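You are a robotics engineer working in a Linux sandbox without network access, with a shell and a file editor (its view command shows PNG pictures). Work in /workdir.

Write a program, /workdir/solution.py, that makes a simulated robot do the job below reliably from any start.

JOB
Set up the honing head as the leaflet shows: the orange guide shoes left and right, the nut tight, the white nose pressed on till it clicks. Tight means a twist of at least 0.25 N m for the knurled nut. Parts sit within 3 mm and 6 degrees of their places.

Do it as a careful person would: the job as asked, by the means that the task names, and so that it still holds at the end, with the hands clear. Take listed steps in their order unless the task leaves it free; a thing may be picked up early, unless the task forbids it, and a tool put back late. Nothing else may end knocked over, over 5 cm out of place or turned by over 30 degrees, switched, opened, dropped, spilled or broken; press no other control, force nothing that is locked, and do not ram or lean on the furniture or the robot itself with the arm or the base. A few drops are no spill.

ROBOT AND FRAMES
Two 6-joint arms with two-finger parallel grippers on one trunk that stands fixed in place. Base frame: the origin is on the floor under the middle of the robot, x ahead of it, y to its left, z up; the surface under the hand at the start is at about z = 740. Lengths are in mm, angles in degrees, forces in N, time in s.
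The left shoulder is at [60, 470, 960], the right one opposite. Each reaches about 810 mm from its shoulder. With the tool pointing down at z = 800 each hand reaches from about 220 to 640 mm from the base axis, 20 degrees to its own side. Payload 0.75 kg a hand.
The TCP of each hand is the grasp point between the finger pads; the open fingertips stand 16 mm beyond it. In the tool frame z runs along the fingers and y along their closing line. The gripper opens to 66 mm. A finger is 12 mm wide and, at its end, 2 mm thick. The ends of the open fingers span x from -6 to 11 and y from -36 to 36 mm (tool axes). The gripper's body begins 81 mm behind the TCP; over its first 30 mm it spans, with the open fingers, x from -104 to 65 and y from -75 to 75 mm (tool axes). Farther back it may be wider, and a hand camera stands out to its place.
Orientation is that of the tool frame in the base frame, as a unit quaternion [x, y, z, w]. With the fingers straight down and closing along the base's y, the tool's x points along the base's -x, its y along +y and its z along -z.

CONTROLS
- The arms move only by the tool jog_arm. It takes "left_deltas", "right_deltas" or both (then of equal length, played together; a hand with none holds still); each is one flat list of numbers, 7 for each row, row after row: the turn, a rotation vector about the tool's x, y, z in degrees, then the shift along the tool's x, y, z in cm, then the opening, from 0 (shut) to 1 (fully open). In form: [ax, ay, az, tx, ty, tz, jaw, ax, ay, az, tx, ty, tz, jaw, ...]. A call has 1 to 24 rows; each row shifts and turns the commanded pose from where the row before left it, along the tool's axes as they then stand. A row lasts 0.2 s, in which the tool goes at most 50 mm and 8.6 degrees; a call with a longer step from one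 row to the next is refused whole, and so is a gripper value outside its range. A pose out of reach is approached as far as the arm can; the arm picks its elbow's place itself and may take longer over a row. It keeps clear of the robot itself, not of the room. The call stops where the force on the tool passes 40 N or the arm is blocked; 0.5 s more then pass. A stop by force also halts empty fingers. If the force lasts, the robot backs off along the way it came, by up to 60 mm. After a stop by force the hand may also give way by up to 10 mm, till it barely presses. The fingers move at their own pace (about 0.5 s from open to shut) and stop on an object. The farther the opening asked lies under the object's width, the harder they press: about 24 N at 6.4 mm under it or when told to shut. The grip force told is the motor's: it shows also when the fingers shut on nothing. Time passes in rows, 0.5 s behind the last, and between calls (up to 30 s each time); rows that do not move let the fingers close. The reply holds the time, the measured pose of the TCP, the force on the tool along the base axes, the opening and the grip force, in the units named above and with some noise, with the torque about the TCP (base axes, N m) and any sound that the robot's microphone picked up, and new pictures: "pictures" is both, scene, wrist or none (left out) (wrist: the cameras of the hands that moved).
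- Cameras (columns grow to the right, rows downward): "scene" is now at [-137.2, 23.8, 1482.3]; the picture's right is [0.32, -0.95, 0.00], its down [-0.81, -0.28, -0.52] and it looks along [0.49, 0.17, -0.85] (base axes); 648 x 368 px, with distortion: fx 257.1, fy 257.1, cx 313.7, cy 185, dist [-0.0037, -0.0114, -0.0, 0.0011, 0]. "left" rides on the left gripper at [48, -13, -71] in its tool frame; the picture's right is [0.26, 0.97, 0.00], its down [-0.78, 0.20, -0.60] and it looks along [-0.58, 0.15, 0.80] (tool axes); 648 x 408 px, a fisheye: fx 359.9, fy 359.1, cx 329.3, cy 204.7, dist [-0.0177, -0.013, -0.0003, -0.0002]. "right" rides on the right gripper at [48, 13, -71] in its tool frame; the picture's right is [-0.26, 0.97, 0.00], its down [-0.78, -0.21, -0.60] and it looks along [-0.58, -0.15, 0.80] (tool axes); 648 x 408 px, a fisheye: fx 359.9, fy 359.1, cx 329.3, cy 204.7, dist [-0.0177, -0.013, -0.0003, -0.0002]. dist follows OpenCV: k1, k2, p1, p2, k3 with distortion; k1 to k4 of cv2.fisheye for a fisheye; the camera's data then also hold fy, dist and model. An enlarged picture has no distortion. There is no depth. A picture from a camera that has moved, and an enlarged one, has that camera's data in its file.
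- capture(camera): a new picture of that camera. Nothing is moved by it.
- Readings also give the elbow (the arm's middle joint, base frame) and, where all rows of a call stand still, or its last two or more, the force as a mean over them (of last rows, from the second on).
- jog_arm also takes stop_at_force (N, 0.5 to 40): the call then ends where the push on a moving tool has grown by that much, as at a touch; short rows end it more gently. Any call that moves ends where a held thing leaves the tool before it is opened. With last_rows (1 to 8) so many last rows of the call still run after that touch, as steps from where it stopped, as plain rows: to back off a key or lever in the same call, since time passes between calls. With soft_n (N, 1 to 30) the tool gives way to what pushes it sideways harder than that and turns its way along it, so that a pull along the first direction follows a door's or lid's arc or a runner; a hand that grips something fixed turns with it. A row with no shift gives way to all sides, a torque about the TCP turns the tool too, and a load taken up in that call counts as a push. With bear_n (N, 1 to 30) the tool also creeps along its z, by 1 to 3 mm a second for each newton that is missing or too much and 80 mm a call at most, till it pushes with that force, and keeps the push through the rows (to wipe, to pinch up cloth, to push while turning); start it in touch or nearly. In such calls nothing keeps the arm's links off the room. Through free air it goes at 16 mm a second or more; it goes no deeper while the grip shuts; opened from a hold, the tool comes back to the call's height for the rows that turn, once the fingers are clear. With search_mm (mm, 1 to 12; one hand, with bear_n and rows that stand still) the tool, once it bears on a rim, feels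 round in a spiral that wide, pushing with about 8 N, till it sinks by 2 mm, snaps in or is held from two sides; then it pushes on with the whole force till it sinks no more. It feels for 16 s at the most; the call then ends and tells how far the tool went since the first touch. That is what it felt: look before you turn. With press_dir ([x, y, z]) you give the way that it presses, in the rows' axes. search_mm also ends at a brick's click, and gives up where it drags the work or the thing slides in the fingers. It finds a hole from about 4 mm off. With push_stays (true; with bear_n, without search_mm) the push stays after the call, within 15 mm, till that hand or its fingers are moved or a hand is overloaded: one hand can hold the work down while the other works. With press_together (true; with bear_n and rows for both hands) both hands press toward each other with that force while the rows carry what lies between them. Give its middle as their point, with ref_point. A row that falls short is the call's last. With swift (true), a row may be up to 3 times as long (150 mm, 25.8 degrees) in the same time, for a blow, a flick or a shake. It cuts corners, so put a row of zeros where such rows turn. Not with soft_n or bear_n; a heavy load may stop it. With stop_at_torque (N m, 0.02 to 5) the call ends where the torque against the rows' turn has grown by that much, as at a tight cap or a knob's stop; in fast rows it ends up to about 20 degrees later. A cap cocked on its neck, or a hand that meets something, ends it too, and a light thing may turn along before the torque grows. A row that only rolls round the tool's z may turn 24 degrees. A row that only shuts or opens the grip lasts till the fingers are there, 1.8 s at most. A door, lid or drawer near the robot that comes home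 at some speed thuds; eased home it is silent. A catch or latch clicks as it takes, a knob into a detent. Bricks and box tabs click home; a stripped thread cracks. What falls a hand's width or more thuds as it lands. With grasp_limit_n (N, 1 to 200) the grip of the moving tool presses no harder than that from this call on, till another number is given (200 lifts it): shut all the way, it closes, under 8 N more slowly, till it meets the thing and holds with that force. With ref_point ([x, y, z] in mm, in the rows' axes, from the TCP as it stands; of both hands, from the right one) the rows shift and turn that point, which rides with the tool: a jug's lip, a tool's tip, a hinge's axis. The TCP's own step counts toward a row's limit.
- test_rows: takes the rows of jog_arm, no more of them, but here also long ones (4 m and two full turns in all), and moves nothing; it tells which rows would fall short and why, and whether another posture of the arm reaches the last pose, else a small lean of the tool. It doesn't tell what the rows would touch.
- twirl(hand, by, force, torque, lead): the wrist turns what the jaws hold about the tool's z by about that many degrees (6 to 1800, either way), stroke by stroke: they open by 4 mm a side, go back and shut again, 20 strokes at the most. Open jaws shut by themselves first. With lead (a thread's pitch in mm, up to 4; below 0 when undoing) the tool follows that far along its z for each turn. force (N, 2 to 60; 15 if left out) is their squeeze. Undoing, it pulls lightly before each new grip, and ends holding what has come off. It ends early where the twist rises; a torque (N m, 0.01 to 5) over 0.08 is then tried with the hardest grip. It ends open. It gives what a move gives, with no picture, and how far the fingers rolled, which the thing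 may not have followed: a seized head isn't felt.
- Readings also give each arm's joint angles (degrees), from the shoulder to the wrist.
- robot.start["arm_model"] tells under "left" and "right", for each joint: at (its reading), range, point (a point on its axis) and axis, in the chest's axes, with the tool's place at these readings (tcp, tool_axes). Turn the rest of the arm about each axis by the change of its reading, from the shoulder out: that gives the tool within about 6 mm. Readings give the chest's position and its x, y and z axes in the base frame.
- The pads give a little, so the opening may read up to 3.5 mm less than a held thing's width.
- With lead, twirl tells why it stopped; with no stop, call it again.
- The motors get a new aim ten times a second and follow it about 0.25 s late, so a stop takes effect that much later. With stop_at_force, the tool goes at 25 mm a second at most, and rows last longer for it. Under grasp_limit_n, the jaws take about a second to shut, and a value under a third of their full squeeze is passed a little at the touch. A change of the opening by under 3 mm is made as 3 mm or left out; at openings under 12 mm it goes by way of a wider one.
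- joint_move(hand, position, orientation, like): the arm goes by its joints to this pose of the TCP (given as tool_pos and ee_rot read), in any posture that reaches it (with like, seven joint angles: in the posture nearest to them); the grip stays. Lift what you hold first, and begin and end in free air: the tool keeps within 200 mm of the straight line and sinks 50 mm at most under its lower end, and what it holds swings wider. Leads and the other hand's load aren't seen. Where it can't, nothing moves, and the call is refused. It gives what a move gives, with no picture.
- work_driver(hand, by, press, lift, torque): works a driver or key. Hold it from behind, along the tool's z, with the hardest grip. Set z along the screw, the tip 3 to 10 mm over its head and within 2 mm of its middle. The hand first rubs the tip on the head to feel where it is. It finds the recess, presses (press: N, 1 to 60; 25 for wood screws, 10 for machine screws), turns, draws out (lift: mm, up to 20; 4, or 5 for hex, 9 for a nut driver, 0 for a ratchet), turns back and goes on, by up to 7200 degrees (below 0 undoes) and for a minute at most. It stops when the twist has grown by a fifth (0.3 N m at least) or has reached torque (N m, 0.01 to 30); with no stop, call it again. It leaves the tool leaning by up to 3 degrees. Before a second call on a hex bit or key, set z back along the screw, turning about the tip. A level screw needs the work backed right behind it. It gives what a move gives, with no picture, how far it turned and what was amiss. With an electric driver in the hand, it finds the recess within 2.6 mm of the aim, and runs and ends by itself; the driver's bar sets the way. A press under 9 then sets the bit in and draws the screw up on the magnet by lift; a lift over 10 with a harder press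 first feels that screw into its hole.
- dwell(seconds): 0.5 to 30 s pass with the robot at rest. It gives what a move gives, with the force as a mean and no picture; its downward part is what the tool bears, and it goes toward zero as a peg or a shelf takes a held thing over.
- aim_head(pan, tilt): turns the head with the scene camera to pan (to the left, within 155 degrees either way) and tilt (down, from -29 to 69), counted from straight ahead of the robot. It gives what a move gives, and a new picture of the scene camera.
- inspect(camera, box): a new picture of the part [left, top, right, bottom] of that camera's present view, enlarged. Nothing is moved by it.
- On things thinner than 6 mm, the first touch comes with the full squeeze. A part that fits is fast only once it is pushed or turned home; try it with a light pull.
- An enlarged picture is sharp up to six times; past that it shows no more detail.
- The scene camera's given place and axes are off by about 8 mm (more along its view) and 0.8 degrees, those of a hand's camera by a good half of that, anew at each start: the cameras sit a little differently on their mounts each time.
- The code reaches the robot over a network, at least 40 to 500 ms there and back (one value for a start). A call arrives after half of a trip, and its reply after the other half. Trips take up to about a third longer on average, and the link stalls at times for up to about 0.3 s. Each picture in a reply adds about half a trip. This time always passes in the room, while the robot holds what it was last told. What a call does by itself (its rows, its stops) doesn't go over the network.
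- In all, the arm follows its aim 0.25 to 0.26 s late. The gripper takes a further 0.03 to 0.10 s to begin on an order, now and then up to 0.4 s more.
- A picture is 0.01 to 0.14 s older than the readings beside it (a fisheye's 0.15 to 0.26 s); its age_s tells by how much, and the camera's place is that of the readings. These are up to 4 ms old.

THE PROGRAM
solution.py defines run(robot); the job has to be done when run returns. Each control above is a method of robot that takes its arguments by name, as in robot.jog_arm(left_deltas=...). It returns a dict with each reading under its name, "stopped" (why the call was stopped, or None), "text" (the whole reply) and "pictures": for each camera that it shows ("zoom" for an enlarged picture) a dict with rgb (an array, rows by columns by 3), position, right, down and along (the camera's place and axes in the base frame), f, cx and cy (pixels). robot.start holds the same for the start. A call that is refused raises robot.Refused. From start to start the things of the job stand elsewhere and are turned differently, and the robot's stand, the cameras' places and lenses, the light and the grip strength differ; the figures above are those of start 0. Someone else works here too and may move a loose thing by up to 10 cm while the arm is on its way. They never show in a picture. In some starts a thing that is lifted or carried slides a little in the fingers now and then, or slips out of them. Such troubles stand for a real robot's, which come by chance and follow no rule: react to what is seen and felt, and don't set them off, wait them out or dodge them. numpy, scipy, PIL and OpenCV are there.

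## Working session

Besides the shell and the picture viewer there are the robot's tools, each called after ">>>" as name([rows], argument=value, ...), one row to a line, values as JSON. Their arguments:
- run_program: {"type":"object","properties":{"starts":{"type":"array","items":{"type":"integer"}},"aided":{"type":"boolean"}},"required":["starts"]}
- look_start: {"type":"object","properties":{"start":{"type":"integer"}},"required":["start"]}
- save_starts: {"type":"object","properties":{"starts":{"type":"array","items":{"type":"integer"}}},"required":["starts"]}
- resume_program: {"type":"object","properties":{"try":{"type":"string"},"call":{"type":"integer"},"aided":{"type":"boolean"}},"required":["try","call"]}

Start 0 reads:
t: 0.0
left_tool_pos: [324.2, 140.3, 1036.9]
left_ee_rot: [0.002, 1.0, 0.008, -0.007]
left_wrist_force: [-0.3, -0.4, 0.4]
left_moment: [0.0, 0.0, -0.01]
left_grip_width: 66.0
left_grasp_force: 0.0
left_joint angles: [51.3, 13.3, 0.0, 77.1, 0.1, 90.9, 51.0]
left_elbow: [139.0, 371.2, 1238.1]
right_tool_pos: [312.7, -165.7, 1107.0]
right_ee_rot: [-0.003, 1.0, -0.007, -0.006]
right_wrist_force: [0.4, 0.8, 0.7]
right_moment: [-0.03, -0.01, 0.02]
right_grip_width: 66.0
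right_grasp_force: 0.2
right_joint angles: [50.3, 8.9, 0.0, 69.7, 0.1, 102.5, 50.0]
right_elbow: [127.0, -388.9, 1247.0]
chest position: [-0.1, 0.0, 959.9]
chest axes: [[1.0, 0.0, 0.0], [0.0, 1.0, 0.0], [0.0, 0.0, 1.0]]
head pan, tilt: [18.9, 58.6]
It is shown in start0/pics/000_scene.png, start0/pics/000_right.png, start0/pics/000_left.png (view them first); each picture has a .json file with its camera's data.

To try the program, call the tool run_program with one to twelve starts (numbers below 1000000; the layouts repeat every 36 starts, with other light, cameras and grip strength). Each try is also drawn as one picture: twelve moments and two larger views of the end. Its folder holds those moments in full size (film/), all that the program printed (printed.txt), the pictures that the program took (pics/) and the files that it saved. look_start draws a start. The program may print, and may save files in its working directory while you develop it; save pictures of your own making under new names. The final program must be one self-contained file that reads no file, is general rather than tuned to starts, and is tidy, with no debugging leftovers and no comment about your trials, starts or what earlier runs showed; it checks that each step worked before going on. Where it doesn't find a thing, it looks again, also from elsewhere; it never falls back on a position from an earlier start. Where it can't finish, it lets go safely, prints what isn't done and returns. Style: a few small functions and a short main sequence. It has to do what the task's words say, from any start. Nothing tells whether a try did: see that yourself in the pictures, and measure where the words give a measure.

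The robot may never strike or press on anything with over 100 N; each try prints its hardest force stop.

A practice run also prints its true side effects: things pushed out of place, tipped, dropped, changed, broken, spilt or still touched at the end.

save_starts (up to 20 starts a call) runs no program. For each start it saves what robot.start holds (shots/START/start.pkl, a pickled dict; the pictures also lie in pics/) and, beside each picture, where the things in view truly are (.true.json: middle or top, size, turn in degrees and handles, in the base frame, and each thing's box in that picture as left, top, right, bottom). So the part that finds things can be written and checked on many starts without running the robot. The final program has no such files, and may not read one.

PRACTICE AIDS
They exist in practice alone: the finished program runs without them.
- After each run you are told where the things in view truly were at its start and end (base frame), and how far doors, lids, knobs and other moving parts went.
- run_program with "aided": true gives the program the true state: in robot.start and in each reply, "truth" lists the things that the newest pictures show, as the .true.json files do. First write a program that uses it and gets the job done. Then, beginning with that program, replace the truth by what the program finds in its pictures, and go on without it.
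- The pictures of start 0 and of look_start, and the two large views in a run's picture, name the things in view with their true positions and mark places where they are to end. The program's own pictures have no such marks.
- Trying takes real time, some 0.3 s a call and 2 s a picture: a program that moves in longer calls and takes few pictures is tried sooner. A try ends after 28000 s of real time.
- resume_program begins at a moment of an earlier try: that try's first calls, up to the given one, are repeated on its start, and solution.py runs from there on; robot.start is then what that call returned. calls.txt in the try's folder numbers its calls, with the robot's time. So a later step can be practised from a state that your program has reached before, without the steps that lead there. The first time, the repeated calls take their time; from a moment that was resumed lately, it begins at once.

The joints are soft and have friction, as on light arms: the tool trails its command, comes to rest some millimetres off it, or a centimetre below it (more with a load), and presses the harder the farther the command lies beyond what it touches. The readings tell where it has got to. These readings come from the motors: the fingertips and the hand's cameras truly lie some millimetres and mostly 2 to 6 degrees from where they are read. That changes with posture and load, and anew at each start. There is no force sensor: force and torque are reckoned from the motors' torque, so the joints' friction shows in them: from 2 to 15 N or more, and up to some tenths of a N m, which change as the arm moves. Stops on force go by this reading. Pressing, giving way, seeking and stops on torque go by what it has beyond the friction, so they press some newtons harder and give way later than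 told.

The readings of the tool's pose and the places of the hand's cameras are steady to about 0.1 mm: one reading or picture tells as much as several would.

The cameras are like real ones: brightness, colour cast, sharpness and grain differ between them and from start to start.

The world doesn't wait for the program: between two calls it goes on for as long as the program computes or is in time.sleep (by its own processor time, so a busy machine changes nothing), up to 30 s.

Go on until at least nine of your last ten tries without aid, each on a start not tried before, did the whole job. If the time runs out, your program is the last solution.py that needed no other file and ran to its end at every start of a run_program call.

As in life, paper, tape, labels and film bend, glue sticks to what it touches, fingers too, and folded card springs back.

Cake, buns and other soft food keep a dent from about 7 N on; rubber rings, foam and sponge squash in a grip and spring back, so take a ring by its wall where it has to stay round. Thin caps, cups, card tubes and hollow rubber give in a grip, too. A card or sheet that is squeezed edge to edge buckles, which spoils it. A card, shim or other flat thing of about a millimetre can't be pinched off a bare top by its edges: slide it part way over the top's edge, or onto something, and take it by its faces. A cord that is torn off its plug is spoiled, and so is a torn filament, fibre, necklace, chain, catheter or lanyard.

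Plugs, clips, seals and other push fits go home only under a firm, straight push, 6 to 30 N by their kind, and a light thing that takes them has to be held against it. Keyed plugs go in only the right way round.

```bash
cd /workdir; ls -laR . | head -50; cat start0/pics/*.json; nproc; free -g; python3 -c "import cv2, numpy, scipy; print(cv2.__version__, numpy.__version__, scipy.__version__)"
```

```text
.:
total 16
drwxr-xr-x  4 agent agent 4096 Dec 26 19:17 .
drwxr-xr-x 22 root  root  4096 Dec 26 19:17 ..
drwxr-xr-x  2 agent agent 4096 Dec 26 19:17 pics
drwxr-xr-x  3 agent agent 4096 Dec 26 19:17 start0

./pics:
total 8
drwxr-xr-x 2 agent agent 4096 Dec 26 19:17 .
drwxr-xr-x 4 agent agent 4096 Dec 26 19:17 ..

./start0:
total 12
drwxr-xr-x 3 agent agent 4096 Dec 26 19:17 .
drwxr-xr-x 4 agent agent 4096 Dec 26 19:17 ..
drwxr-xr-x 2 agent agent 4096 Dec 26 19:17 pics

./start0/pics:
total 956
drwxr-xr-x 2 agent agent   4096 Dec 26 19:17 .
drwxr-xr-x 3 agent agent   4096 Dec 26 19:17 ..
-rw-r--r-- 1 agent agent    272 Jan  1  1970 000_left.json
-rw-r--r-- 1 agent agent 325637 Jan  1  1970 000_left.png
-rw-r--r-- 1 agent agent    274 Jan  1  1970 000_right.json
-rw-r--r-- 1 agent agent 304470 Jan  1  1970 000_right.png
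-rw-r--r-- 1 agent agent    273 Jan  1  1970 000_scene.json
-rw-r--r-- 1 agent agent 322313 Jan  1  1970 000_scene.png
{"position": [277.5, 126.5, 1108.6], "right": [-0.2526, 0.9674, 0.0182], "down": [0.7848, 0.1939, 0.5887], "along": [0.566, 0.163, -0.8081], "f": 359.9, "cx": 329.3, "cy": 204.7, "fy": 359.1, "dist": [-0.0177, -0.013, -0.0003, -0.0002], "model": "fisheye", "age_s": 0.179}{"position": [265.0, -151.6, 1178.1], "right": [0.2499, 0.9681, -0.0178], "down": [0.7841, -0.1916, 0.5902], "along": [0.568, -0.1614, -0.807], "f": 359.9, "cx": 329.3, "cy": 204.7, "fy": 359.1, "dist": [-0.0177, -0.013, -0.0003, -0.0002], "model": "fisheye", "age_s": 0.18}{"position": [-137.2, 23.8, 1482.3], "right": [0.3231, -0.9464, 0.0], "down": [-0.8077, -0.2757, -0.5212], "along": [0.4933, 0.1684, -0.8534], "f": 257.1, "cx": 313.7, "cy": 185.0, "fy": 257.1, "dist": [-0.0037, -0.0114, -0.0, 0.0011, 0], "model": "radial", "age_s": 0.129}2
               total        used        free      shared  buff/cache   available
Mem:               3           0           3           0           0           3
Swap:              0           0           0
4.12.0 2.3.5 1.16.1
```

View /workdir/start0/pics/000_scene.png

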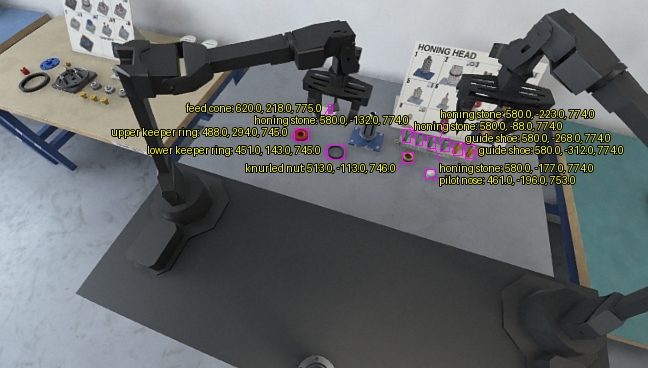

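View /workdir/start0/pics/000_right.png

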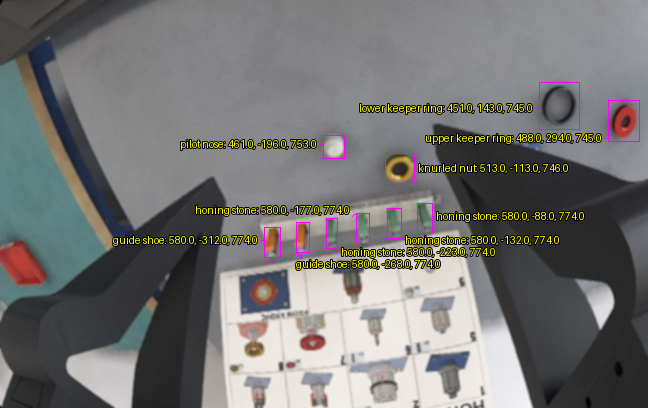

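View /workdir/start0/pics/000_left.png

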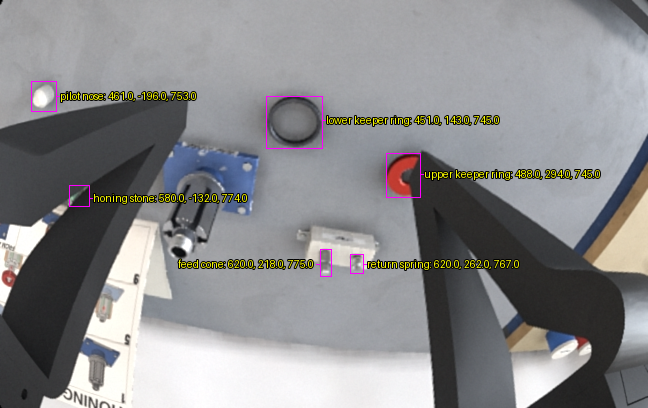

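>>> save_starts(starts=[0,1,2,3,4,5,6,7,8,9,10,11,12,13,14,15,16,17,18,19])

```text
shots/0: start.pkl, pics/000_scene.true.json, pics/000_right.true.json, pics/000_left.true.json
shots/1: start.pkl, pics/000_scene.true.json, pics/000_right.true.json, pics/000_left.true.json
shots/2: start.pkl, pics/000_scene.true.json, pics/000_right.true.json, pics/000_left.true.json
shots/3: start.pkl, pics/000_scene.true.json, pics/000_right.true.json, pics/000_left.true.json
shots/4: start.pkl, pics/000_scene.true.json, pics/000_right.true.json, pics/000_left.true.json
shots/5: start.pkl, pics/000_scene.true.json, pics/000_right.true.json, pics/000_left.true.json
shots/6: start.pkl, pics/000_scene.true.json, pics/000_right.true.json, pics/000_left.true.json
shots/7: start.pkl, pics/000_scene.true.json, pics/000_right.true.json, pics/000_left.true.json
shots/8: start.pkl, pics/000_scene.true.json, pics/000_right.true.json, pics/000_left.true.json
shots/9: start.pkl, pics/000_scene.true.json, pics/000_right.true.json, pics/000_left.true.json
shots/10: start.pkl, pics/000_scene.true.json, pics/000_right.true.json, pics/000_left.true.json
shots/11: start.pkl, pics/000_scene.true.json, pics/000_right.true.json, pics/000_left.true.json
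shots/12: start.pkl, pics/000_scene.true.json, pics/000_right.true.json, pics/000_left.true.json
shots/13: start.pkl, pics/000_scene.true.json, pics/000_right.true.json, pics/000_left.true.json
shots/14: start.pkl, pics/000_scene.true.json, pics/000_right.true.json, pics/000_left.true.json
shots/15: start.pkl, pics/000_scene.true.json, pics/000_right.true.json, pics/000_left.true.json
shots/16: start.pkl, pics/000_scene.true.json, pics/000_right.true.json, pics/000_left.true.json
shots/17: start.pkl, pics/000_scene.true.json, pics/000_right.true.json, pics/000_left.true.json
shots/18: start.pkl, pics/000_scene.true.json, pics/000_right.true.json, pics/000_left.true.json
shots/19: start.pkl, pics/000_scene.true.json, pics/000_right.true.json, pics/000_left.true.json
```

>>> look_start(start=1)

```text
t: 0.0
left_tool_pos: [329.1, 129.2, 1039.2]
left_ee_rot: [0.003, 1.0, 0.009, -0.007]
left_wrist_force: [-0.4, 0.9, -0.3]
left_moment: [-0.01, -0.01, 0.01]
left_grip_width: 66.1
left_grasp_force: 0.2
left_joint angles: [51.7, 15.7, 0.0, 73.1, 0.0, 92.5, 51.4]
left_elbow: [146.2, 361.2, 1232.9]
right_tool_pos: [329.1, -712.2, 1000.0]
right_ee_rot: [0.001, 1.0, 0.009, -0.01]
right_wrist_force: [-0.3, 0.4, 1.3]
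right_moment: [-0.01, -0.01, -0.01]
right_grip_width: 66.1
right_grasp_force: 0.1
right_joint angles: [-41.9, 2.6, 0.0, 98.4, -0.1, 80.6, -41.9]
right_elbow: [114.1, -518.9, 1257.2]
chest position: [0.1, 0.0, 960.1]
chest axes: [[1.0, 0.0, 0.0], [0.0, 1.0, 0.0], [0.0, 0.0, 1.0]]
head pan, tilt: [1.5, 41.8]
pictures: runs/002_start1/pics/000_scene.png, runs/002_start1/pics/000_right.png, runs/002_start1/pics/000_left.png
```

```bash
cd /workdir; ls shots/0 shots/0/pics; cat shots/0/pics/000_scene.true.json; echo; python3 -c "
import pickle
d=pickle.load(open('shots/0/start.pkl','rb'))
for k,v in d.items():
    if k=='pictures':
        for c,p in v.items(): print(c,{a:(b if a!='rgb' else b.shape) for a,b in p.items()})
    else: print(k,repr(v))
"
```

```text
shots/0:
pics
start.pkl

shots/0/pics:
000_left.json
000_left.png
000_left.true.json
000_right.json
000_right.png
000_right.true.json
000_scene.json
000_scene.png
000_scene.true.json
{"time_s": 0.0, "things": [{"name": "lower keeper ring", "centre": [451.0, 143.0, 745.0], "size": [60.0, 59.0, 10.0], "yaw": -109.0, "tilt": 0, "foot_top_z": [740.0, 750.0], "box": [327, 145, 344, 159]}, {"name": "honing stone", "centre": [580.0, -88.0, 774.0], "size": [19.0, 12.0, 60.0], "yaw": -180.0, "tilt": 0, "foot_top_z": [744.0, 804.0], "box": [402, 129, 410, 142]}, {"name": "honing stone", "centre": [580.0, -132.0, 774.0], "size": [19.0, 12.0, 60.0], "yaw": -180.0, "tilt": 0, "foot_top_z": [744.0, 804.0], "box": [415, 133, 422, 145]}, {"name": "honing stone", "centre": [580.0, -177.0, 774.0], "size": [19.0, 12.0, 60.0], "yaw": -180.0, "tilt": 0, "foot_top_z": [744.0, 804.0], "box": [427, 136, 435, 148]}, {"name": "honing stone", "centre": [580.0, -223.0, 774.0], "size": [19.0, 12.0, 60.0], "yaw": -180.0, "tilt": 0, "foot_top_z":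 [744.0, 804.0], "box": [440, 138, 449, 151]}, {"name": "guide shoe", "centre": [580.0, -268.0, 774.0], "size": [19.0, 12.0, 60.0], "yaw": -180.0, "tilt": 0, "foot_top_z": [744.0, 804.0], "box": [453, 142, 462, 155]}, {"name": "guide shoe", "centre": [580.0, -312.0, 774.0], "size": [19.0, 12.0, 60.0], "yaw": -180.0, "tilt": 0, "foot_top_z": [744.0, 804.0], "box": [465, 145, 475, 158]}, {"name": "return spring", "centre": [620.0, 262.0, 767.0], "size": [15.0, 15.0, 46.0], "yaw": -90.0, "tilt": 0, "foot_top_z": [744.0, 790.0]}, {"name": "feed cone", "centre": [620.0, 218.0, 775.0], "size": [16.0, 16.0, 62.0], "yaw": -90.0, "tilt": 0, "foot_top_z": [744.0, 806.0], "box": [328, 104, 332, 113]}, {"name": "upper keeper ring", "centre": [488.0, 294.0, 745.0], "size": [58.0, 58.0, 10.0], "yaw": -80.0, "tilt": 0, "foot_top_z": [740.0, 750.0], "box": [294, 128, 308, 141]}, {"name": "knurled nut", "centre": [513.0, -113.0, 746.0], "size": [40.0, 40.0, 13.0], "yaw": -67.0, "tilt": 0, "foot_top_z": [740.0, 753.0], "box": [402, 152, 413, 162]}, {"name": "pilot nose", "centre": [461.0, -196.0, 753.0], "size": [26.0, 26.0, 26.0], "yaw": -75.0, "tilt": 0, "foot_top_z": [740.0, 766.0], "box": [425, 169, 435, 179]}]}
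stopped None
text 't: 0.0\nleft_tool_pos: [324.2, 140.3, 1036.9]\nleft_ee_rot: [0.002, 1.0, 0.008, -0.007]\nleft_wrist_force: [-0.3, -0.4, 0.4]\nleft_moment: [0.0, 0.0, -0.01]\nleft_grip_width: 66.0\nleft_grasp_force: 0.0\nleft_joint angles: [51.3, 13.3, 0.0, 77.1, 0.1, 90.9, 51.0]\nleft_elbow: [139.0, 371.2, 1238.1]\nright_tool_pos: [312.7, -165.7, 1107.0]\nright_ee_rot: [-0.003, 1.0, -0.007, -0.006]\nright_wrist_force: [0.4, 0.8, 0.7]\nright_moment: [-0.03, -0.01, 0.02]\nright_grip_width: 66.0\nright_grasp_force: 0.2\nright_joint angles: [50.3, 8.9, 0.0, 69.7, 0.1, 102.5, 50.0]\nright_elbow: [127.0, -388.9, 1247.0]\nchest position: [-0.1, 0.0, 959.9]\nchest axes: [[1.0, 0.0, 0.0], [0.0, 1.0, 0.0], [0.0, 0.0, 1.0]]\nhead pan, tilt: [18.9, 58.6]'
t 0.0
left_tool_pos [324.2, 140.3, 1036.9]
left_ee_rot [0.002, 1.0, 0.008, -0.007]
left_wrist_force [-0.3, -0.4, 0.4]
left_moment [0.0, 0.0, -0.01]
left_grip_width 66.0
left_grasp_force 0.0
left_joint angles [51.3, 13.3, 0.0, 77.1, 0.1, 90.9, 51.0]
left_elbow [139.0, 371.2, 1238.1]
right_tool_pos [312.7, -165.7, 1107.0]
right_ee_rot [-0.003, 1.0, -0.007, -0.006]
right_wrist_force [0.4, 0.8, 0.7]
right_moment [-0.03, -0.01, 0.02]
right_grip_width 66.0
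right_grasp_force 0.2
right_joint angles [50.3, 8.9, 0.0, 69.7, 0.1, 102.5, 50.0]
right_elbow [127.0, -388.9, 1247.0]
chest position [-0.1, 0.0, 959.9]
chest axes [[1.0, 0.0, 0.0], [0.0, 1.0, 0.0], [0.0, 0.0, 1.0]]
head pan, tilt [18.9, 58.6]
scene {'position': array([-137.2,   23.8, 1482.3]), 'right': array([ 0.3231, -0.9464,  0.    ]), 'down': array([-0.8077, -0.2757, -0.5212]), 'along': array([ 0.4933,  0.1684, -0.8534]), 'f': 257.1, 'cx': 313.7, 'cy': 185.0, 'fy': 257.1, 'dist': array([-0.0037, -0.0114, -0.    ,  0.0011,  0.    ]), 'model': 'radial', 'age_s': 0.129, 'rgb': (368, 648, 3)}
right {'position': array([ 265. , -151.6, 1178.1]), 'right': array([ 0.2499,  0.9681, -0.0178]), 'down': array([ 0.7841, -0.1916,  0.5902]), 'along': array([ 0.568 , -0.1614, -0.807 ]), 'f': 359.9, 'cx': 329.3, 'cy': 204.7, 'fy': 359.1, 'dist': array([-0.0177, -0.013 , -0.0003, -0.0002]), 'model': 'fisheye', 'age_s': 0.18, 'rgb': (408, 648, 3)}
left {'position': array([ 277.5,  126.5, 1108.6]), 'right': array([-0.2526,  0.9674,  0.0182]), 'down': array([0.7848, 0.1939, 0.5887]), 'along': array([ 0.566 ,  0.163 , -0.8081]), 'f': 359.9, 'cx': 329.3, 'cy': 204.7, 'fy': 359.1, 'dist': array([-0.0177, -0.013 , -0.0003, -0.0002]), 'model': 'fisheye', 'age_s': 0.179, 'rgb': (408, 648, 3)}
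arm_model {'left': {'at': [51.28, 13.28, 0.0, 77.07, 0.06, 90.9, 50.99], 'range': [[-175.0, 175.0], [-104.0, 70.0], [0.0, 0.0], [2.0, 178.0], [-175.0, 175.0], [-105.0, 126.0], [-175.0, 175.0]], 'point': [[60.0, 470.0, -48.0], [60.0, 470.0, 0.0], [60.0, 470.0, 0.0], [139.3, 371.0, 278.3], [264.5, 215.0, 277.1], [327.0, 137.0, 276.5], [325.5, 138.7, 171.8]], 'axis': [[0.0, 0.0, -1.0], [0.7802, 0.6255, 0.0], [0.0, 0.0, 0.0], [0.7802, 0.6255, 0.0], [-0.6255, 0.7802, 0.006], [0.7802, 0.6255, -0.0011], [0.0144, -0.0162, 0.9998]], 'slides': [False, False, False, False, False, False, False], 'tcp': [324.2, 140.2, 76.8], 'tool_axes': [[-0.9999, 0.0042, 0.0137], [0.0044, 0.9999, 0.0162], [-0.0137, 0.0162, -0.9998]]}, 'right': {'at': [50.28, 8.85, 0.0, 69.74, 0.05, 102.48, 49.96], 'range': [[-175.0, 175.0], [-104.0, 70.0], [0.0, 0.0], [2.0, 178.0], [-175.0, 175.0], [-105.0, 126.0], [-175.0, 175.0]], 'point': [[60.0, -470.0, -48.1], [60.0, -470.0, 0.0], [60.0, -470.0, 0.0], [127.1, -389.2, 287.3], [252.4, -238.4, 326.8], [315.0, -163.0, 346.6], [313.7, -164.5, 241.9]], 'axis': [[0.0, 0.0, 1.0], [-0.7692, 0.639, 0.0], [0.0, 0.0, 0.0], [-0.7692, 0.639, 0.0], [0.6264, 0.754, 0.1978], [-0.7693, 0.6388, 0.0009], [-0.0127, -0.0139, -0.9998]], 'slides': [False, False, False, False, False, False, False], 'tcp': [312.5, -165.8, 146.9], 'tool_axes': [[-0.9999, -0.0049, 0.012], [-0.0051, 0.9999, -0.0138], [-0.0119, -0.0139, -0.9998]]}}
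```

View /workdir/runs/002_start1/pics/000_scene.png

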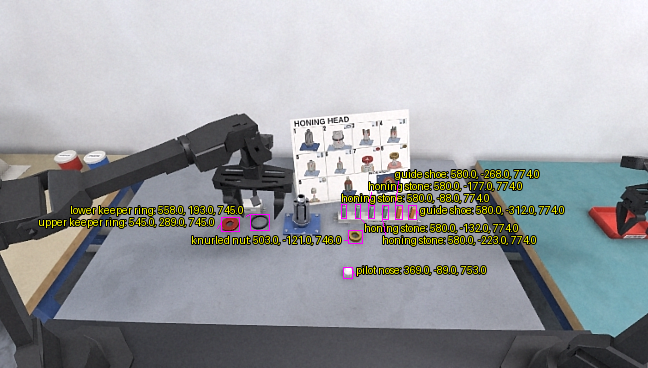

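```bash
cd /workdir; cat > lay.py <<'E'
import json,sys,pickle,glob
for s in sorted(int(p.split('/')[1]) for p in glob.glob('shots/*')):
    th={}
    for c in ('scene','left','right'):
        for t in json.load(open(f'shots/{s}/pics/000_{c}.true.json'))['things']:
            th[(t['name'],tuple(t['centre']))]=t
    d=pickle.load(open(f'shots/{s}/start.pkl','rb'))
    print(s,'L',d['left_tool_pos'],'R',d['right_tool_pos'],d['head pan, tilt'],d['chest position'])
    print('    ',' | '.join(f"{k[0].split()[0][:5]}{k[0].split()[-1][:4]} {int(k[1][0])},{int(k[1][1])},{int(k[1][2])} y{int(t['yaw'])}" for k,t in sorted(th.items())))
E
python3 lay.py
```

```text
0 L [324.2, 140.3, 1036.9] R [312.7, -165.7, 1107.0] [18.9, 58.6] [-0.1, 0.0, 959.9]
     feedcone 620,218,775 y-90 | guideshoe 580,-312,774 y-180 | guideshoe 580,-268,774 y-180 | honinston 580,-223,774 y-180 | honinston 580,-177,774 y-180 | honinston 580,-132,774 y-180 | honinston 580,-88,774 y-180 | knurlnut 513,-113,746 y-67 | lowerring 451,143,745 y-109 | pilotnose 461,-196,753 y-75 | returspri 620,262,767 y-90 | upperring 488,294,745 y-80
1 L [329.1, 129.2, 1039.2] R [329.1, -712.2, 1000.0] [1.5, 41.8] [0.1, 0.0, 960.1]
     feedcone 620,218,775 y-90 | guideshoe 580,-312,774 y-180 | guideshoe 580,-268,774 y-180 | honinston 580,-223,774 y-180 | honinston 580,-177,774 y-180 | honinston 580,-132,774 y-180 | honinston 580,-88,774 y-180 | knurlnut 503,-121,746 y-69 | lowerring 558,193,745 y-90 | pilotnose 369,-89,753 y-73 | returspri 620,262,767 y-90 | upperring 545,289,745 y-79
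2 L [338.0, 102.8, 1008.0] R [321.6, -721.7, 1052.1] [-14.6, 43.7] [-0.1, -0.0, 960.1]
     feedcone 620,218,775 y-90 | guideshoe 580,-313,774 y180 | guideshoe 580,-268,774 y180 | honinston 580,-223,774 y180 | honinston 580,-178,774 y180 | honinston 580,-133,774 y180 | honinston 580,-88,774 y180 | knurlnut 508,-82,746 y-56 | lowerring 373,177,745 y-71 | pilotnose 537,-212,753 y-99 | returspri 620,262,767 y-90 | upperring 541,215,745 y-127
3 L [329.7, 127.1, 1008.7] R [319.6, -151.1, 1034.9] [10.8, 37.1] [0.1, 0.1, 959.9]
     feedcone 620,218,775 y-90 | guideshoe 580,-313,774 y180 | guideshoe 580,-268,774 y180 | honinston 580,-223,774 y180 | honinston 580,-178,774 y180 | honinston 580,-133,774 y180 | honinston 580,-88,774 y180 | knurlnut 418,13,746 y-89 | lowerring 546,192,745 y-122 | pilotnose 420,-183,753 y-93 | returspri 620,262,767 y-90 | upperring 423,218,745 y-77
4 L [406.2, 226.9, 1008.6] R [327.3, -132.3, 1032.3] [16.7, 47.5] [0.0, -0.2, 959.9]
     feedcone 620,218,775 y-90 | guideshoe 580,-313,774 y180 | guideshoe 580,-268,774 y180 | honinston 580,-223,774 y180 | honinston 580,-178,774 y180 | honinston 580,-133,774 y180 | honinston 580,-88,774 y180 | knurlnut 455,-132,746 y-94 | lowerring 429,188,745 y-71 | pilotnose 377,-153,753 y-126 | returspri 620,262,767 y-90 | upperring 412,305,745 y-89
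5 L [323.7, 141.6, 1008.9] R [331.4, -120.1, 1008.7] [10.5, 57.4] [-0.1, 0.1, 959.9]
     feedcone 620,218,775 y-90 | guideshoe 580,-312,774 y-180 | guideshoe 580,-268,774 y-180 | honinston 580,-223,774 y-180 | honinston 580,-177,774 y-180 | honinston 580,-132,774 y-180 | honinston 580,-88,774 y-180 | knurlnut 394,22,746 y-96 | leaflleaf 746,-118,873 y-78 | lowerring 363,111,745 y-87 | pilotnose 530,-252,753 y-60 | returspri 620,262,767 y-90 | upperring 523,334,745 y-93
6 L [329.2, 128.2, 1047.6] R [330.9, -710.0, 1002.5] [7.7, 44.7] [0.1, 0.0, 960.0]
     feedcone 620,218,775 y-90 | guideshoe 580,-313,774 y180 | guideshoe 580,-268,774 y180 | honinston 580,-223,774 y180 | honinston 580,-178,774 y180 | honinston 580,-133,774 y180 | honinston 580,-88,774 y180 | knurlnut 394,20,746 y-89 | lowerring 420,196,745 y-82 | pilotnose 370,-149,753 y-88 | returspri 620,262,767 y-90 | upperring 453,304,745 y-85
7 L [328.0, 132.5, 1009.2] R [318.3, -723.5, 1000.0] [8.9, 55.8] [-0.0, -0.1, 960.0]
     feedcone 620,218,775 y-90 | guideshoe 580,-312,774 y-180 | guideshoe 580,-268,774 y-180 | honinston 580,-223,774 y-180 | honinston 580,-177,774 y-180 | honinston 580,-132,774 y-180 | honinston 580,-88,774 y-180 | knurlnut 379,-19,746 y-93 | lowerring 413,207,745 y-86 | pilotnose 445,-150,753 y-92 | returspri 620,262,767 y-90 | upperring 539,161,745 y-74
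8 L [324.1, 142.5, 1033.3] R [331.2, -121.0, 1009.0] [-13.7, 42.9] [-0.0, -0.2, 960.0]
     feedcone 620,218,775 y-90 | guideshoe 580,-312,774 y-180 | guideshoe 580,-268,774 y-180 | honinston 580,-223,774 y-180 | honinston 580,-177,774 y-180 | honinston 580,-132,774 y-180 | honinston 580,-88,774 y-180 | knurlnut 386,-97,746 y-117 | lowerring 418,120,745 y-102 | pilotnose 536,-145,753 y-104 | returspri 620,262,767 y-90 | upperring 492,277,745 y-96
9 L [333.3, 117.7, 1033.7] R [327.0, -714.1, 995.1] [-10.8, 55.9] [0.0, -0.2, 960.1]
     feedcone 620,218,775 y-90 | guideshoe 580,-312,774 y-180 | guideshoe 580,-268,774 y-180 | honinston 580,-223,774 y-180 | honinston 580,-177,774 y-180 | honinston 580,-132,774 y-180 | honinston 580,-88,774 y-180 | knurlnut 367,-32,746 y-80 | lowerring 396,163,745 y-123 | pilotnose 500,-76,753 y-92 | returspri 620,262,767 y-90 | upperring 387,297,745 y-88
10 L [268.9, 109.0, 1064.8] R [322.4, -721.6, 1068.7] [14.7, 51.8] [-0.0, 0.1, 960.0]
     feedcone 620,218,775 y-90 | guideshoe 580,-312,774 y-180 | guideshoe 580,-268,774 y-180 | honinston 580,-223,774 y-180 | honinston 580,-177,774 y-180 | honinston 580,-132,774 y-180 | honinston 580,-88,774 y-180 | knurlnut 437,-77,746 y-84 | lowerring 340,96,745 y-115 | pilotnose 349,-102,753 y-123 | returspri 620,262,767 y-90 | upperring 467,302,745 y-57
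11 L [325.2, 137.6, 1009.2] R [269.8, -106.5, 1077.6] [-14.1, 57.4] [0.0, 0.1, 960.2]
     feedcone 620,218,775 y-90 | guideshoe 580,-312,774 y-180 | guideshoe 580,-268,774 y-180 | honinston 580,-223,774 y-180 | honinston 580,-177,774 y-180 | honinston 580,-132,774 y-180 | honinston 580,-88,774 y-180 | knurlnut 441,21,746 y-54 | lowerring 485,198,745 y-91 | pilotnose 434,-117,753 y-100 | returspri 620,262,767 y-90 | upperring 459,284,745 y-60
12 L [325.7, 136.9, 1009.2] R [317.6, -725.2, 1046.9] [-16.1, 54.8] [0.0, 0.0, 960.0]
     feedcone 620,218,775 y-90 | guideshoe 580,-313,774 y180 | guideshoe 580,-268,774 y180 | honinston 580,-223,774 y180 | honinston 580,-178,774 y180 | honinston 580,-133,774 y180 | honinston 580,-88,774 y180 | knurlnut 451,-45,746 y-105 | lowerring 450,141,745 y-69 | pilotnose 472,-178,753 y-55 | returspri 620,262,767 y-90 | upperring 368,220,745 y-90
13 L [328.2, 130.8, 1009.0] R [332.1, -710.7, 1065.3] [8.7, 56.6] [-0.0, 0.0, 960.1]
     feedcone 620,218,775 y-90 | guideshoe 580,-313,774 y180 | guideshoe 580,-268,774 y180 | honinston 580,-223,774 y180 | honinston 580,-178,774 y180 | honinston 580,-133,774 y180 | honinston 580,-88,774 y180 | knurlnut 356,-33,746 y-127 | lowerring 469,205,745 y-91 | pilotnose 463,-101,753 y-111 | returspri 620,262,767 y-90 | upperring 454,298,745 y-127
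14 L [331.2, 122.7, 1036.4] R [371.0, -191.1, 1009.1] [-7.1, 41.3] [0.0, 0.1, 960.2]
     feedcone 620,218,775 y-90 | guideshoe 580,-313,774 y180 | guideshoe 580,-268,774 y180 | honinston 580,-223,774 y180 | honinston 580,-178,774 y180 | honinston 580,-133,774 y180 | honinston 580,-88,774 y180 | knurlnut 467,-49,746 y-88 | leaflleaf 749,-174,873 y-83 | lowerring 451,150,745 y-74 | pilotnose 341,-63,753 y-83 | returspri 620,262,767 y-90 | upperring 469,273,745 y-77
15 L [306.8, 177.2, 1064.9] R [374.9, -182.3, 1008.8] [0.7, 55.6] [-0.1, 0.2, 959.9]
     feedcone 620,218,775 y-90 | guideshoe 580,-313,774 y180 | guideshoe 580,-268,774 y180 | honinston 580,-223,774 y180 | honinston 580,-178,774 y180 | honinston 580,-133,774 y180 | honinston 580,-88,774 y180 | knurlnut 372,-23,746 y-62 | leaflleaf 772,-204,873 y-100 | lowerring 494,195,745 y-77 | pilotnose 461,-106,753 y-83 | returspri 620,262,767 y-90 | upperring 546,325,745 y-103
16 L [314.9, 162.1, 1100.7] R [310.3, -168.6, 1072.2] [-18.0, 43.5] [-0.1, -0.1, 960.0]
     feedcone 620,218,775 y-90 | guideshoe 580,-313,774 y180 | guideshoe 580,-268,774 y180 | honinston 580,-223,774 y180 | honinston 580,-178,774 y180 | honinston 580,-133,774 y180 | honinston 580,-88,774 y180 | knurlnut 443,-96,746 y-98 | lowerring 468,158,745 y-55 | pilotnose 539,-142,753 y-106 | returspri 620,262,767 y-90 | upperring 515,281,745 y-70
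17 L [313.4, 165.9, 1068.1] R [332.4, -117.8, 1031.3] [16.4, 56.8] [-0.2, -0.0, 960.1]
     feedcone 620,218,775 y-90 | guideshoe 580,-312,774 y-180 | guideshoe 580,-268,774 y-180 | honinston 580,-223,774 y-180 | honinston 580,-177,774 y-180 | honinston 580,-132,774 y-180 | honinston 580,-88,774 y-180 | knurlnut 429,-5,746 y-92 | leaflleaf 719,-178,873 y-85 | lowerring 418,139,745 y-62 | pilotnose 405,-113,753 y-76 | returspri 620,262,767 y-90 | upperring 505,347,745 y-68
18 L [339.0, 100.1, 1008.1] R [387.2, -243.3, 1051.8] [-4.7, 47.6] [0.1, -0.0, 960.1]
     feedcone 620,218,775 y-90 | guideshoe 580,-313,774 y180 | guideshoe 580,-268,774 y180 | honinston 580,-223,774 y180 | honinston 580,-178,774 y180 | honinston 580,-133,774 y180 | honinston 580,-88,774 y180 | knurlnut 415,-76,746 y-70 | leaflleaf 752,-267,873 y-81 | lowerring 420,71,745 y-57 | pilotnose 369,-152,753 y-116 | returspri 620,262,767 y-90 | upperring 522,212,745 y-117
19 L [321.4, 149.2, 1043.7] R [260.2, -125.8, 1082.9] [15.4, 48.4] [-0.1, 0.2, 959.9]
     feedcone 620,218,775 y-90 | guideshoe 580,-312,774 y-180 | guideshoe 580,-268,774 y-180 | honinston 580,-223,774 y-180 | honinston 580,-177,774 y-180 | honinston 580,-132,774 y-180 | honinston 580,-88,774 y-180 | knurlnut 369,25,746 y-104 | lowerring 532,164,745 y-70 | pilotnose 335,-60,753 y-62 | returspri 620,262,767 y-90 | upperring 535,337,745 y-121
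```

```bash
cd /workdir; cat > solution.py <<'E'
import numpy as np
def run(robot):
    r = robot.inspect(camera="scene", box=[280,100,420,215])
    print(r['text'])
    for b in ([288,115,352,180],[345,110,412,178],[290,150,355,212],[345,148,412,208],[275,180,335,240],[330,190,425,245],[210,185,280,240]):
        r = robot.inspect(camera="scene", box=b)
    print({k:v for k,v in r['pictures']['zoom'].items() if k!='rgb'}, r['pictures']['zoom']['rgb'].shape)
E
```

```text
(no output)
```

>>> run_program(starts=[1])

```text
start 1: the program ran to its end; ended at 3 s after 8 calls; force stops 0; side effects: none; picture: runs/003_start1/film.png
truly, at the start (base frame, mm): lower keeper ring middle [558.0, 193.0, 745.0], turned -90.0 degrees; honing stone middle [580.0, -88.0, 774.0], turned -180.0 degrees; honing stone middle [580.0, -132.0, 774.0], turned -180.0 degrees; honing stone middle [580.0, -177.0, 774.0], turned -180.0 degrees; honing stone middle [580.0, -223.0, 774.0], turned -180.0 degrees; guide shoe middle [580.0, -268.0, 774.0], turned -180.0 degrees; guide shoe middle [580.0, -312.0, 774.0], turned -180.0 degrees; return spring middle [620.0, 262.0, 767.0], turned -90.0 degrees; feed cone middle [620.0, 218.0, 775.0], turned -90.0 degrees; upper keeper ring middle [545.0, 289.0, 745.0], turned -79.0 degrees; knurled nut middle [503.0, -121.0, 746.0], turned -69.0 degrees; pilot nose middle [369.0, -89.0, 753.0], turned -73.0 degrees
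truly, at the end (base frame, mm): lower keeper ring middle [558.0, 193.0, 745.0], turned -90.0 degrees; honing stone middle [580.0, -88.0, 774.0], turned -180.0 degrees; honing stone middle [580.0, -132.0, 774.0], turned -180.0 degrees; honing stone middle [580.0, -177.0, 774.0], turned -180.0 degrees; honing stone middle [580.0, -223.0, 774.0], turned -180.0 degrees; guide shoe middle [580.0, -268.0, 774.0], turned -180.0 degrees; guide shoe middle [580.0, -312.0, 774.0], turned -180.0 degrees; return spring middle [620.0, 262.0, 767.0], turned -90.0 degrees; feed cone middle [620.0, 218.0, 775.0], turned -90.0 degrees; upper keeper ring middle [545.0, 289.0, 745.0], turned -79.0 degrees; knurled nut middle [503.0, -121.0, 746.0], turned -69.0 degrees; pilot nose middle [369.0, -89.0, 753.0], turned -73.0 degrees
3.23 times; it has an f, cx and cy of its own
{'position': array([-115.5,    2.3, 1506.7]), 'right': array([ 0.0255, -0.9997,  0.    ]), 'down': array([-0.6659, -0.017 , -0.7459]), 'along': array([ 0.7456,  0.019 , -0.6661]), 'f': 2036.3, 'cx': 788.5, 'cy': -0.1, 'age_s': 0.051} (372, 648, 3)
```

```bash
cd /workdir; ls -R runs/003_start1; cat runs/003_start1/printed.txt runs/003_start1/calls.txt
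```

```text
runs/003_start1:
calls.txt
film
film.png
pics
printed.txt
solution.py

runs/003_start1/film:
00_0s.png
01_0s.png
02_0s.png
03_0s.png
04_0s.png
05_0s.png
06_3s.png
07_3s.png
08_3s.png
09_3s.png
10_3s.png
11_3s.png

runs/003_start1/pics:
000_left.json
000_left.png
000_right.json
000_right.png
000_scene.json
000_scene.png
001_zoom.json
001_zoom.png
002_zoom.json
002_zoom.png
003_zoom.json
003_zoom.png
004_zoom.json
004_zoom.png
005_zoom.json
005_zoom.png
006_zoom.json
006_zoom.png
007_zoom.json
007_zoom.png
008_zoom.json
008_zoom.png
3.23 times; it has an f, cx and cy of its own
{'position': array([-115.5,    2.3, 1506.7]), 'right': array([ 0.0255, -0.9997,  0.    ]), 'down': array([-0.6659, -0.017 , -0.7459]), 'along': array([ 0.7456,  0.019 , -0.6661]), 'f': 2036.3, 'cx': 788.5, 'cy': -0.1, 'age_s': 0.051} (372, 648, 3)
1 0.2 s inspect
2 0.6 s inspect
3 1.0 s inspect
4 1.4 s inspect
5 1.8 s inspect
6 2.2 s inspect
7 2.6 s inspect
8 3.0 s inspect
```

View /workdir/runs/003_start1/film.png

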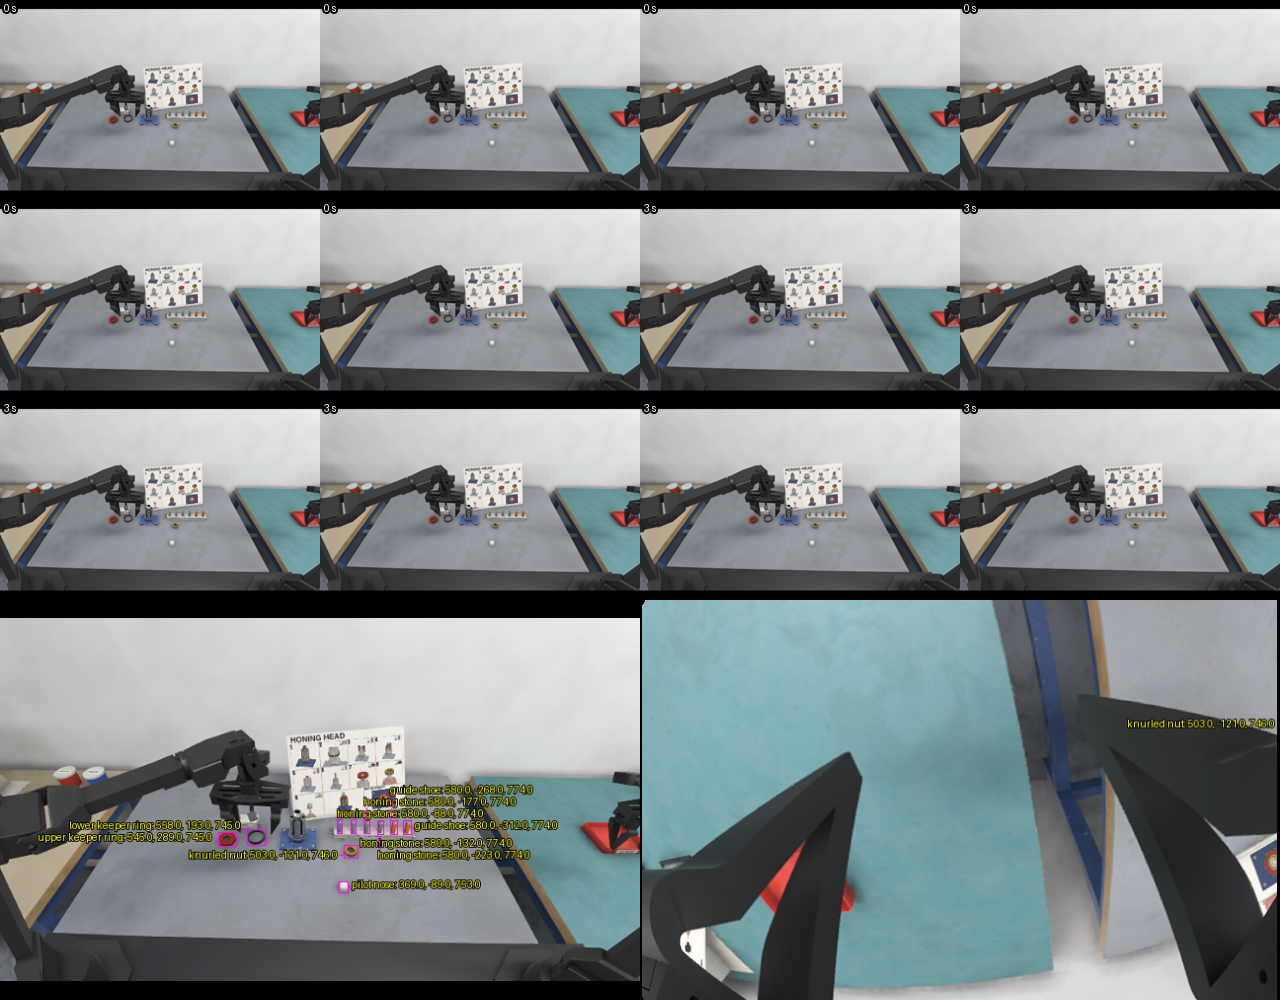

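```bash
cd /workdir; cat > mont.py <<'E'
import sys
from PIL import Image, ImageDraw
def mont(out, files, cols=2, scale=1.0):
    ims=[Image.open(f).convert('RGB') for f in files]
    ims=[i.resize((int(i.width*scale),int(i.height*scale)),Image.LANCZOS) for i in ims]
    w=max(i.width for i in ims);h=max(i.height for i in ims)
    rows=(len(ims)+cols-1)//cols
    M=Image.new('RGB',(w*cols,h*rows))
    for k,i in enumerate(ims):
        ImageDraw.Draw(i).text((2,2),files[k].split('/')[-1],fill=(255,255,0))
        M.paste(i,((k%cols)*w,(k//cols)*h))
    M.save(out)
if __name__=='__main__':
    mont(sys.argv[1],sys.argv[4:],int(sys.argv[2]),float(sys.argv[3]))
E
mkdir -p v; python3 mont.py v/a.png 2 1.2 runs/003_start1/pics/00[2-5]_zoom.png; python3 mont.py v/b.png 2 1 runs/003_start1/pics/00[1678]_zoom.png
```

```text
(no output)
```

View /workdir/v/a.png

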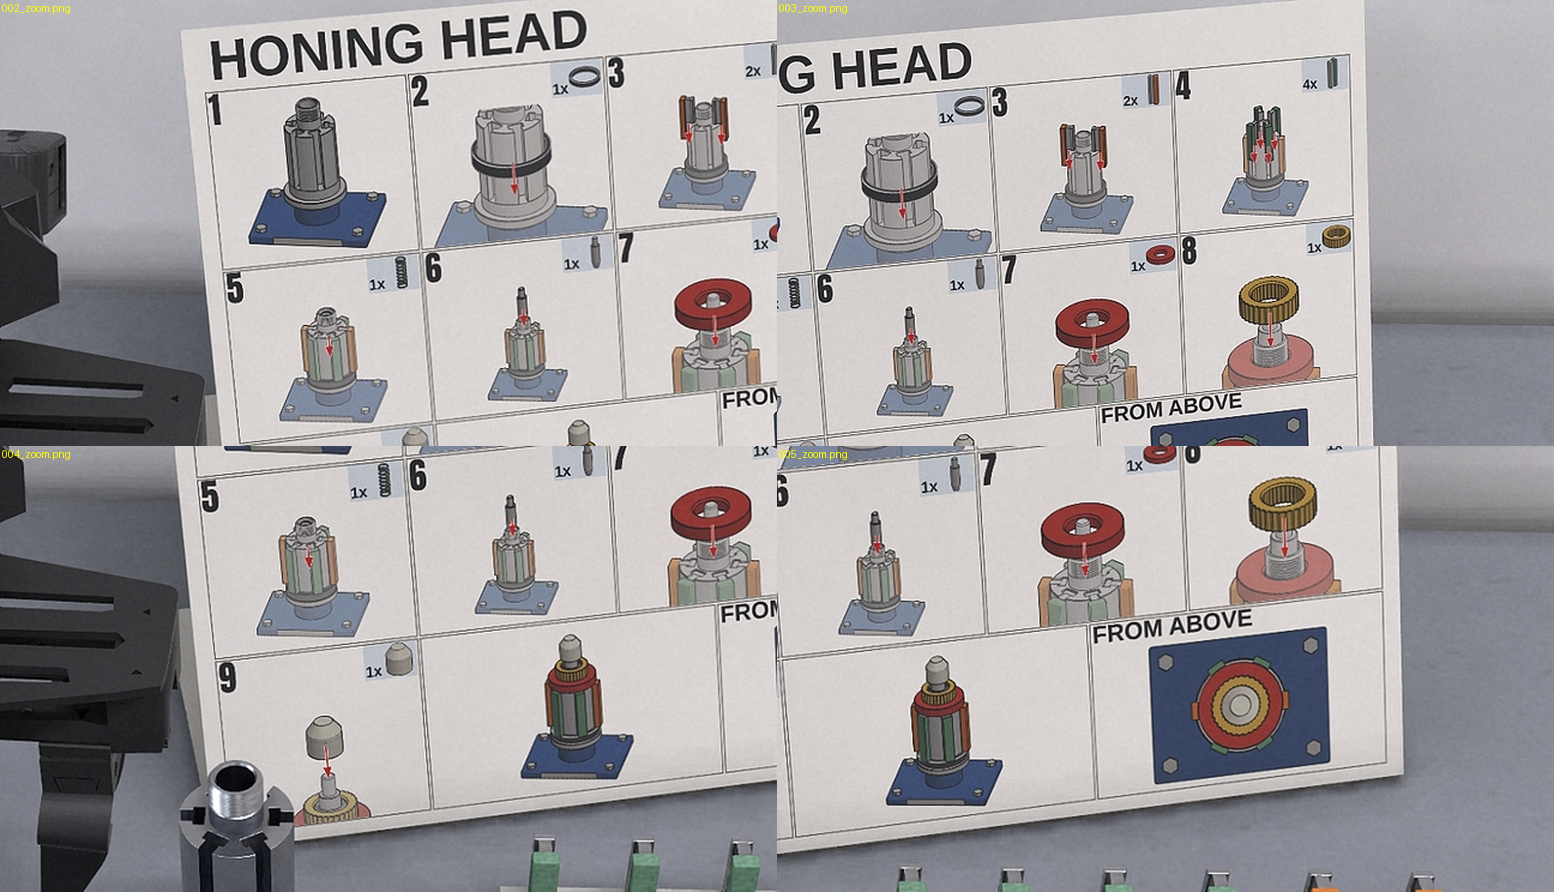

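View /workdir/v/b.png

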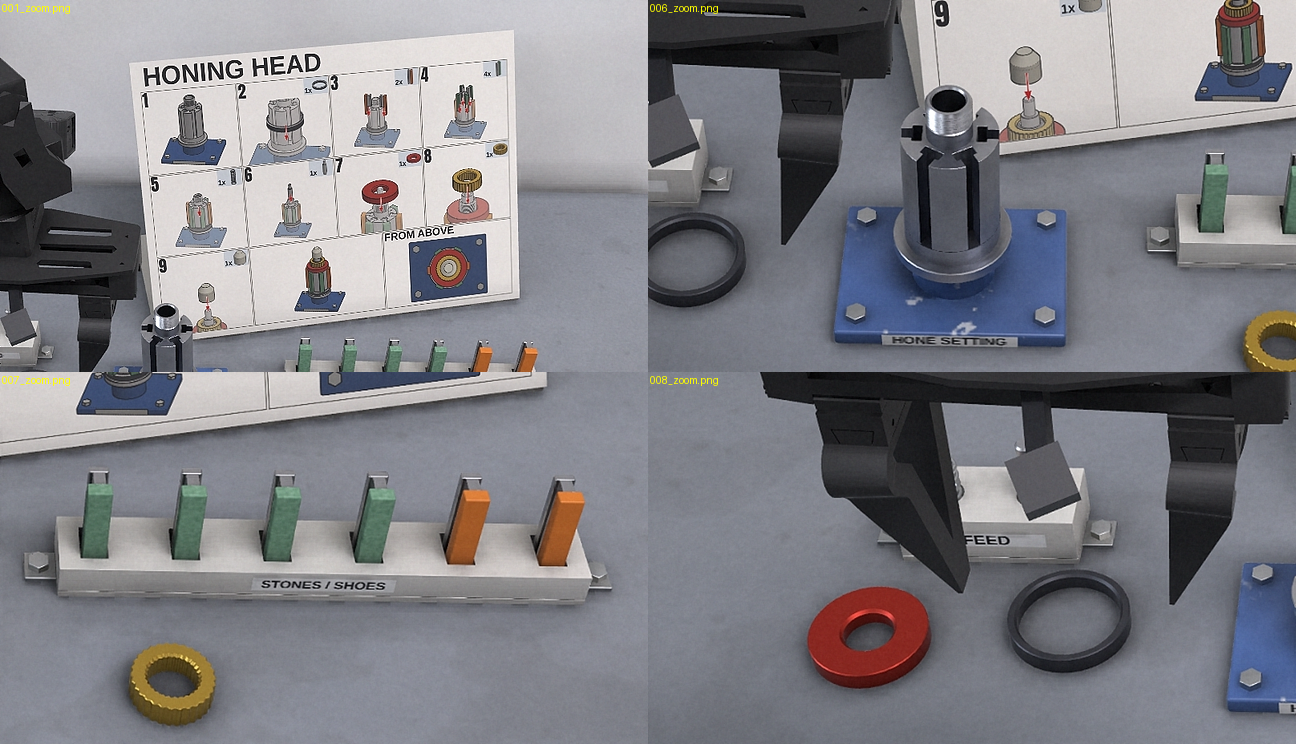

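```bash
cd /workdir; cat > cam.py <<'E'
import numpy as np, json, cv2
from PIL import Image
def load(p):
    d=json.load(open(p.replace('.png','.json')))
    for k in ('position','right','down','along','dist'):
        if k in d: d[k]=np.array(d[k],float)
    d['rgb']=np.array(Image.open(p).convert('RGB'))
    return d
def ray(c,u,v):
    x=(u-c['cx'])/c['f'];y=(v-c['cy'])/c.get('fy',c['f'])
    if c.get('model')=='fisheye':
        x,y=cv2.fisheye.undistortPoints(np.array([[[x,y]]]),np.eye(3),c['dist'][:4])[0,0]
    elif c.get('model')=='radial':
        x,y=cv2.undistortPoints(np.array([[[x,y]]]),np.eye(3),c['dist'])[0,0]
    d=x*c['right']+y*c['down']+c['along']
    return d/np.linalg.norm(d)
def onz(c,u,v,z):
    d=ray(c,u,v);return c['position']+d*(z-c['position'][2])/d[2]
E
python3 -c "
from cam import *
c=load('runs/003_start1/pics/006_zoom.png')
for p in [(218,215),(398,218),(207,313),(397,315)]: print(onz(c,*p,752))
for z in (840,850,860,870,880): print(onz(c,301,97,z))
c=load('runs/003_start1/pics/007_zoom.png')
for p in [(99,112),(568,118)]: print(onz(c,*p,804))
"

```

```text
[576.24666075 107.33434601 752.        ]
[576.54159069   9.08477223 752.        ]
[507.54137151 106.89754008 752.        ]
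[508.72291252   8.41170281 752.        ]
[578.67742477  59.70235715 840.        ]
[568.26528401  58.84136484 850.        ]
[557.85314324  57.98037253 860.        ]
[547.44100248  57.11938022 870.        ]
[537.02886171  56.25838792 880.        ]
[568.72390494 -79.09669926 804.        ]
[ 570.44572498 -302.74928755  804.        ]
```

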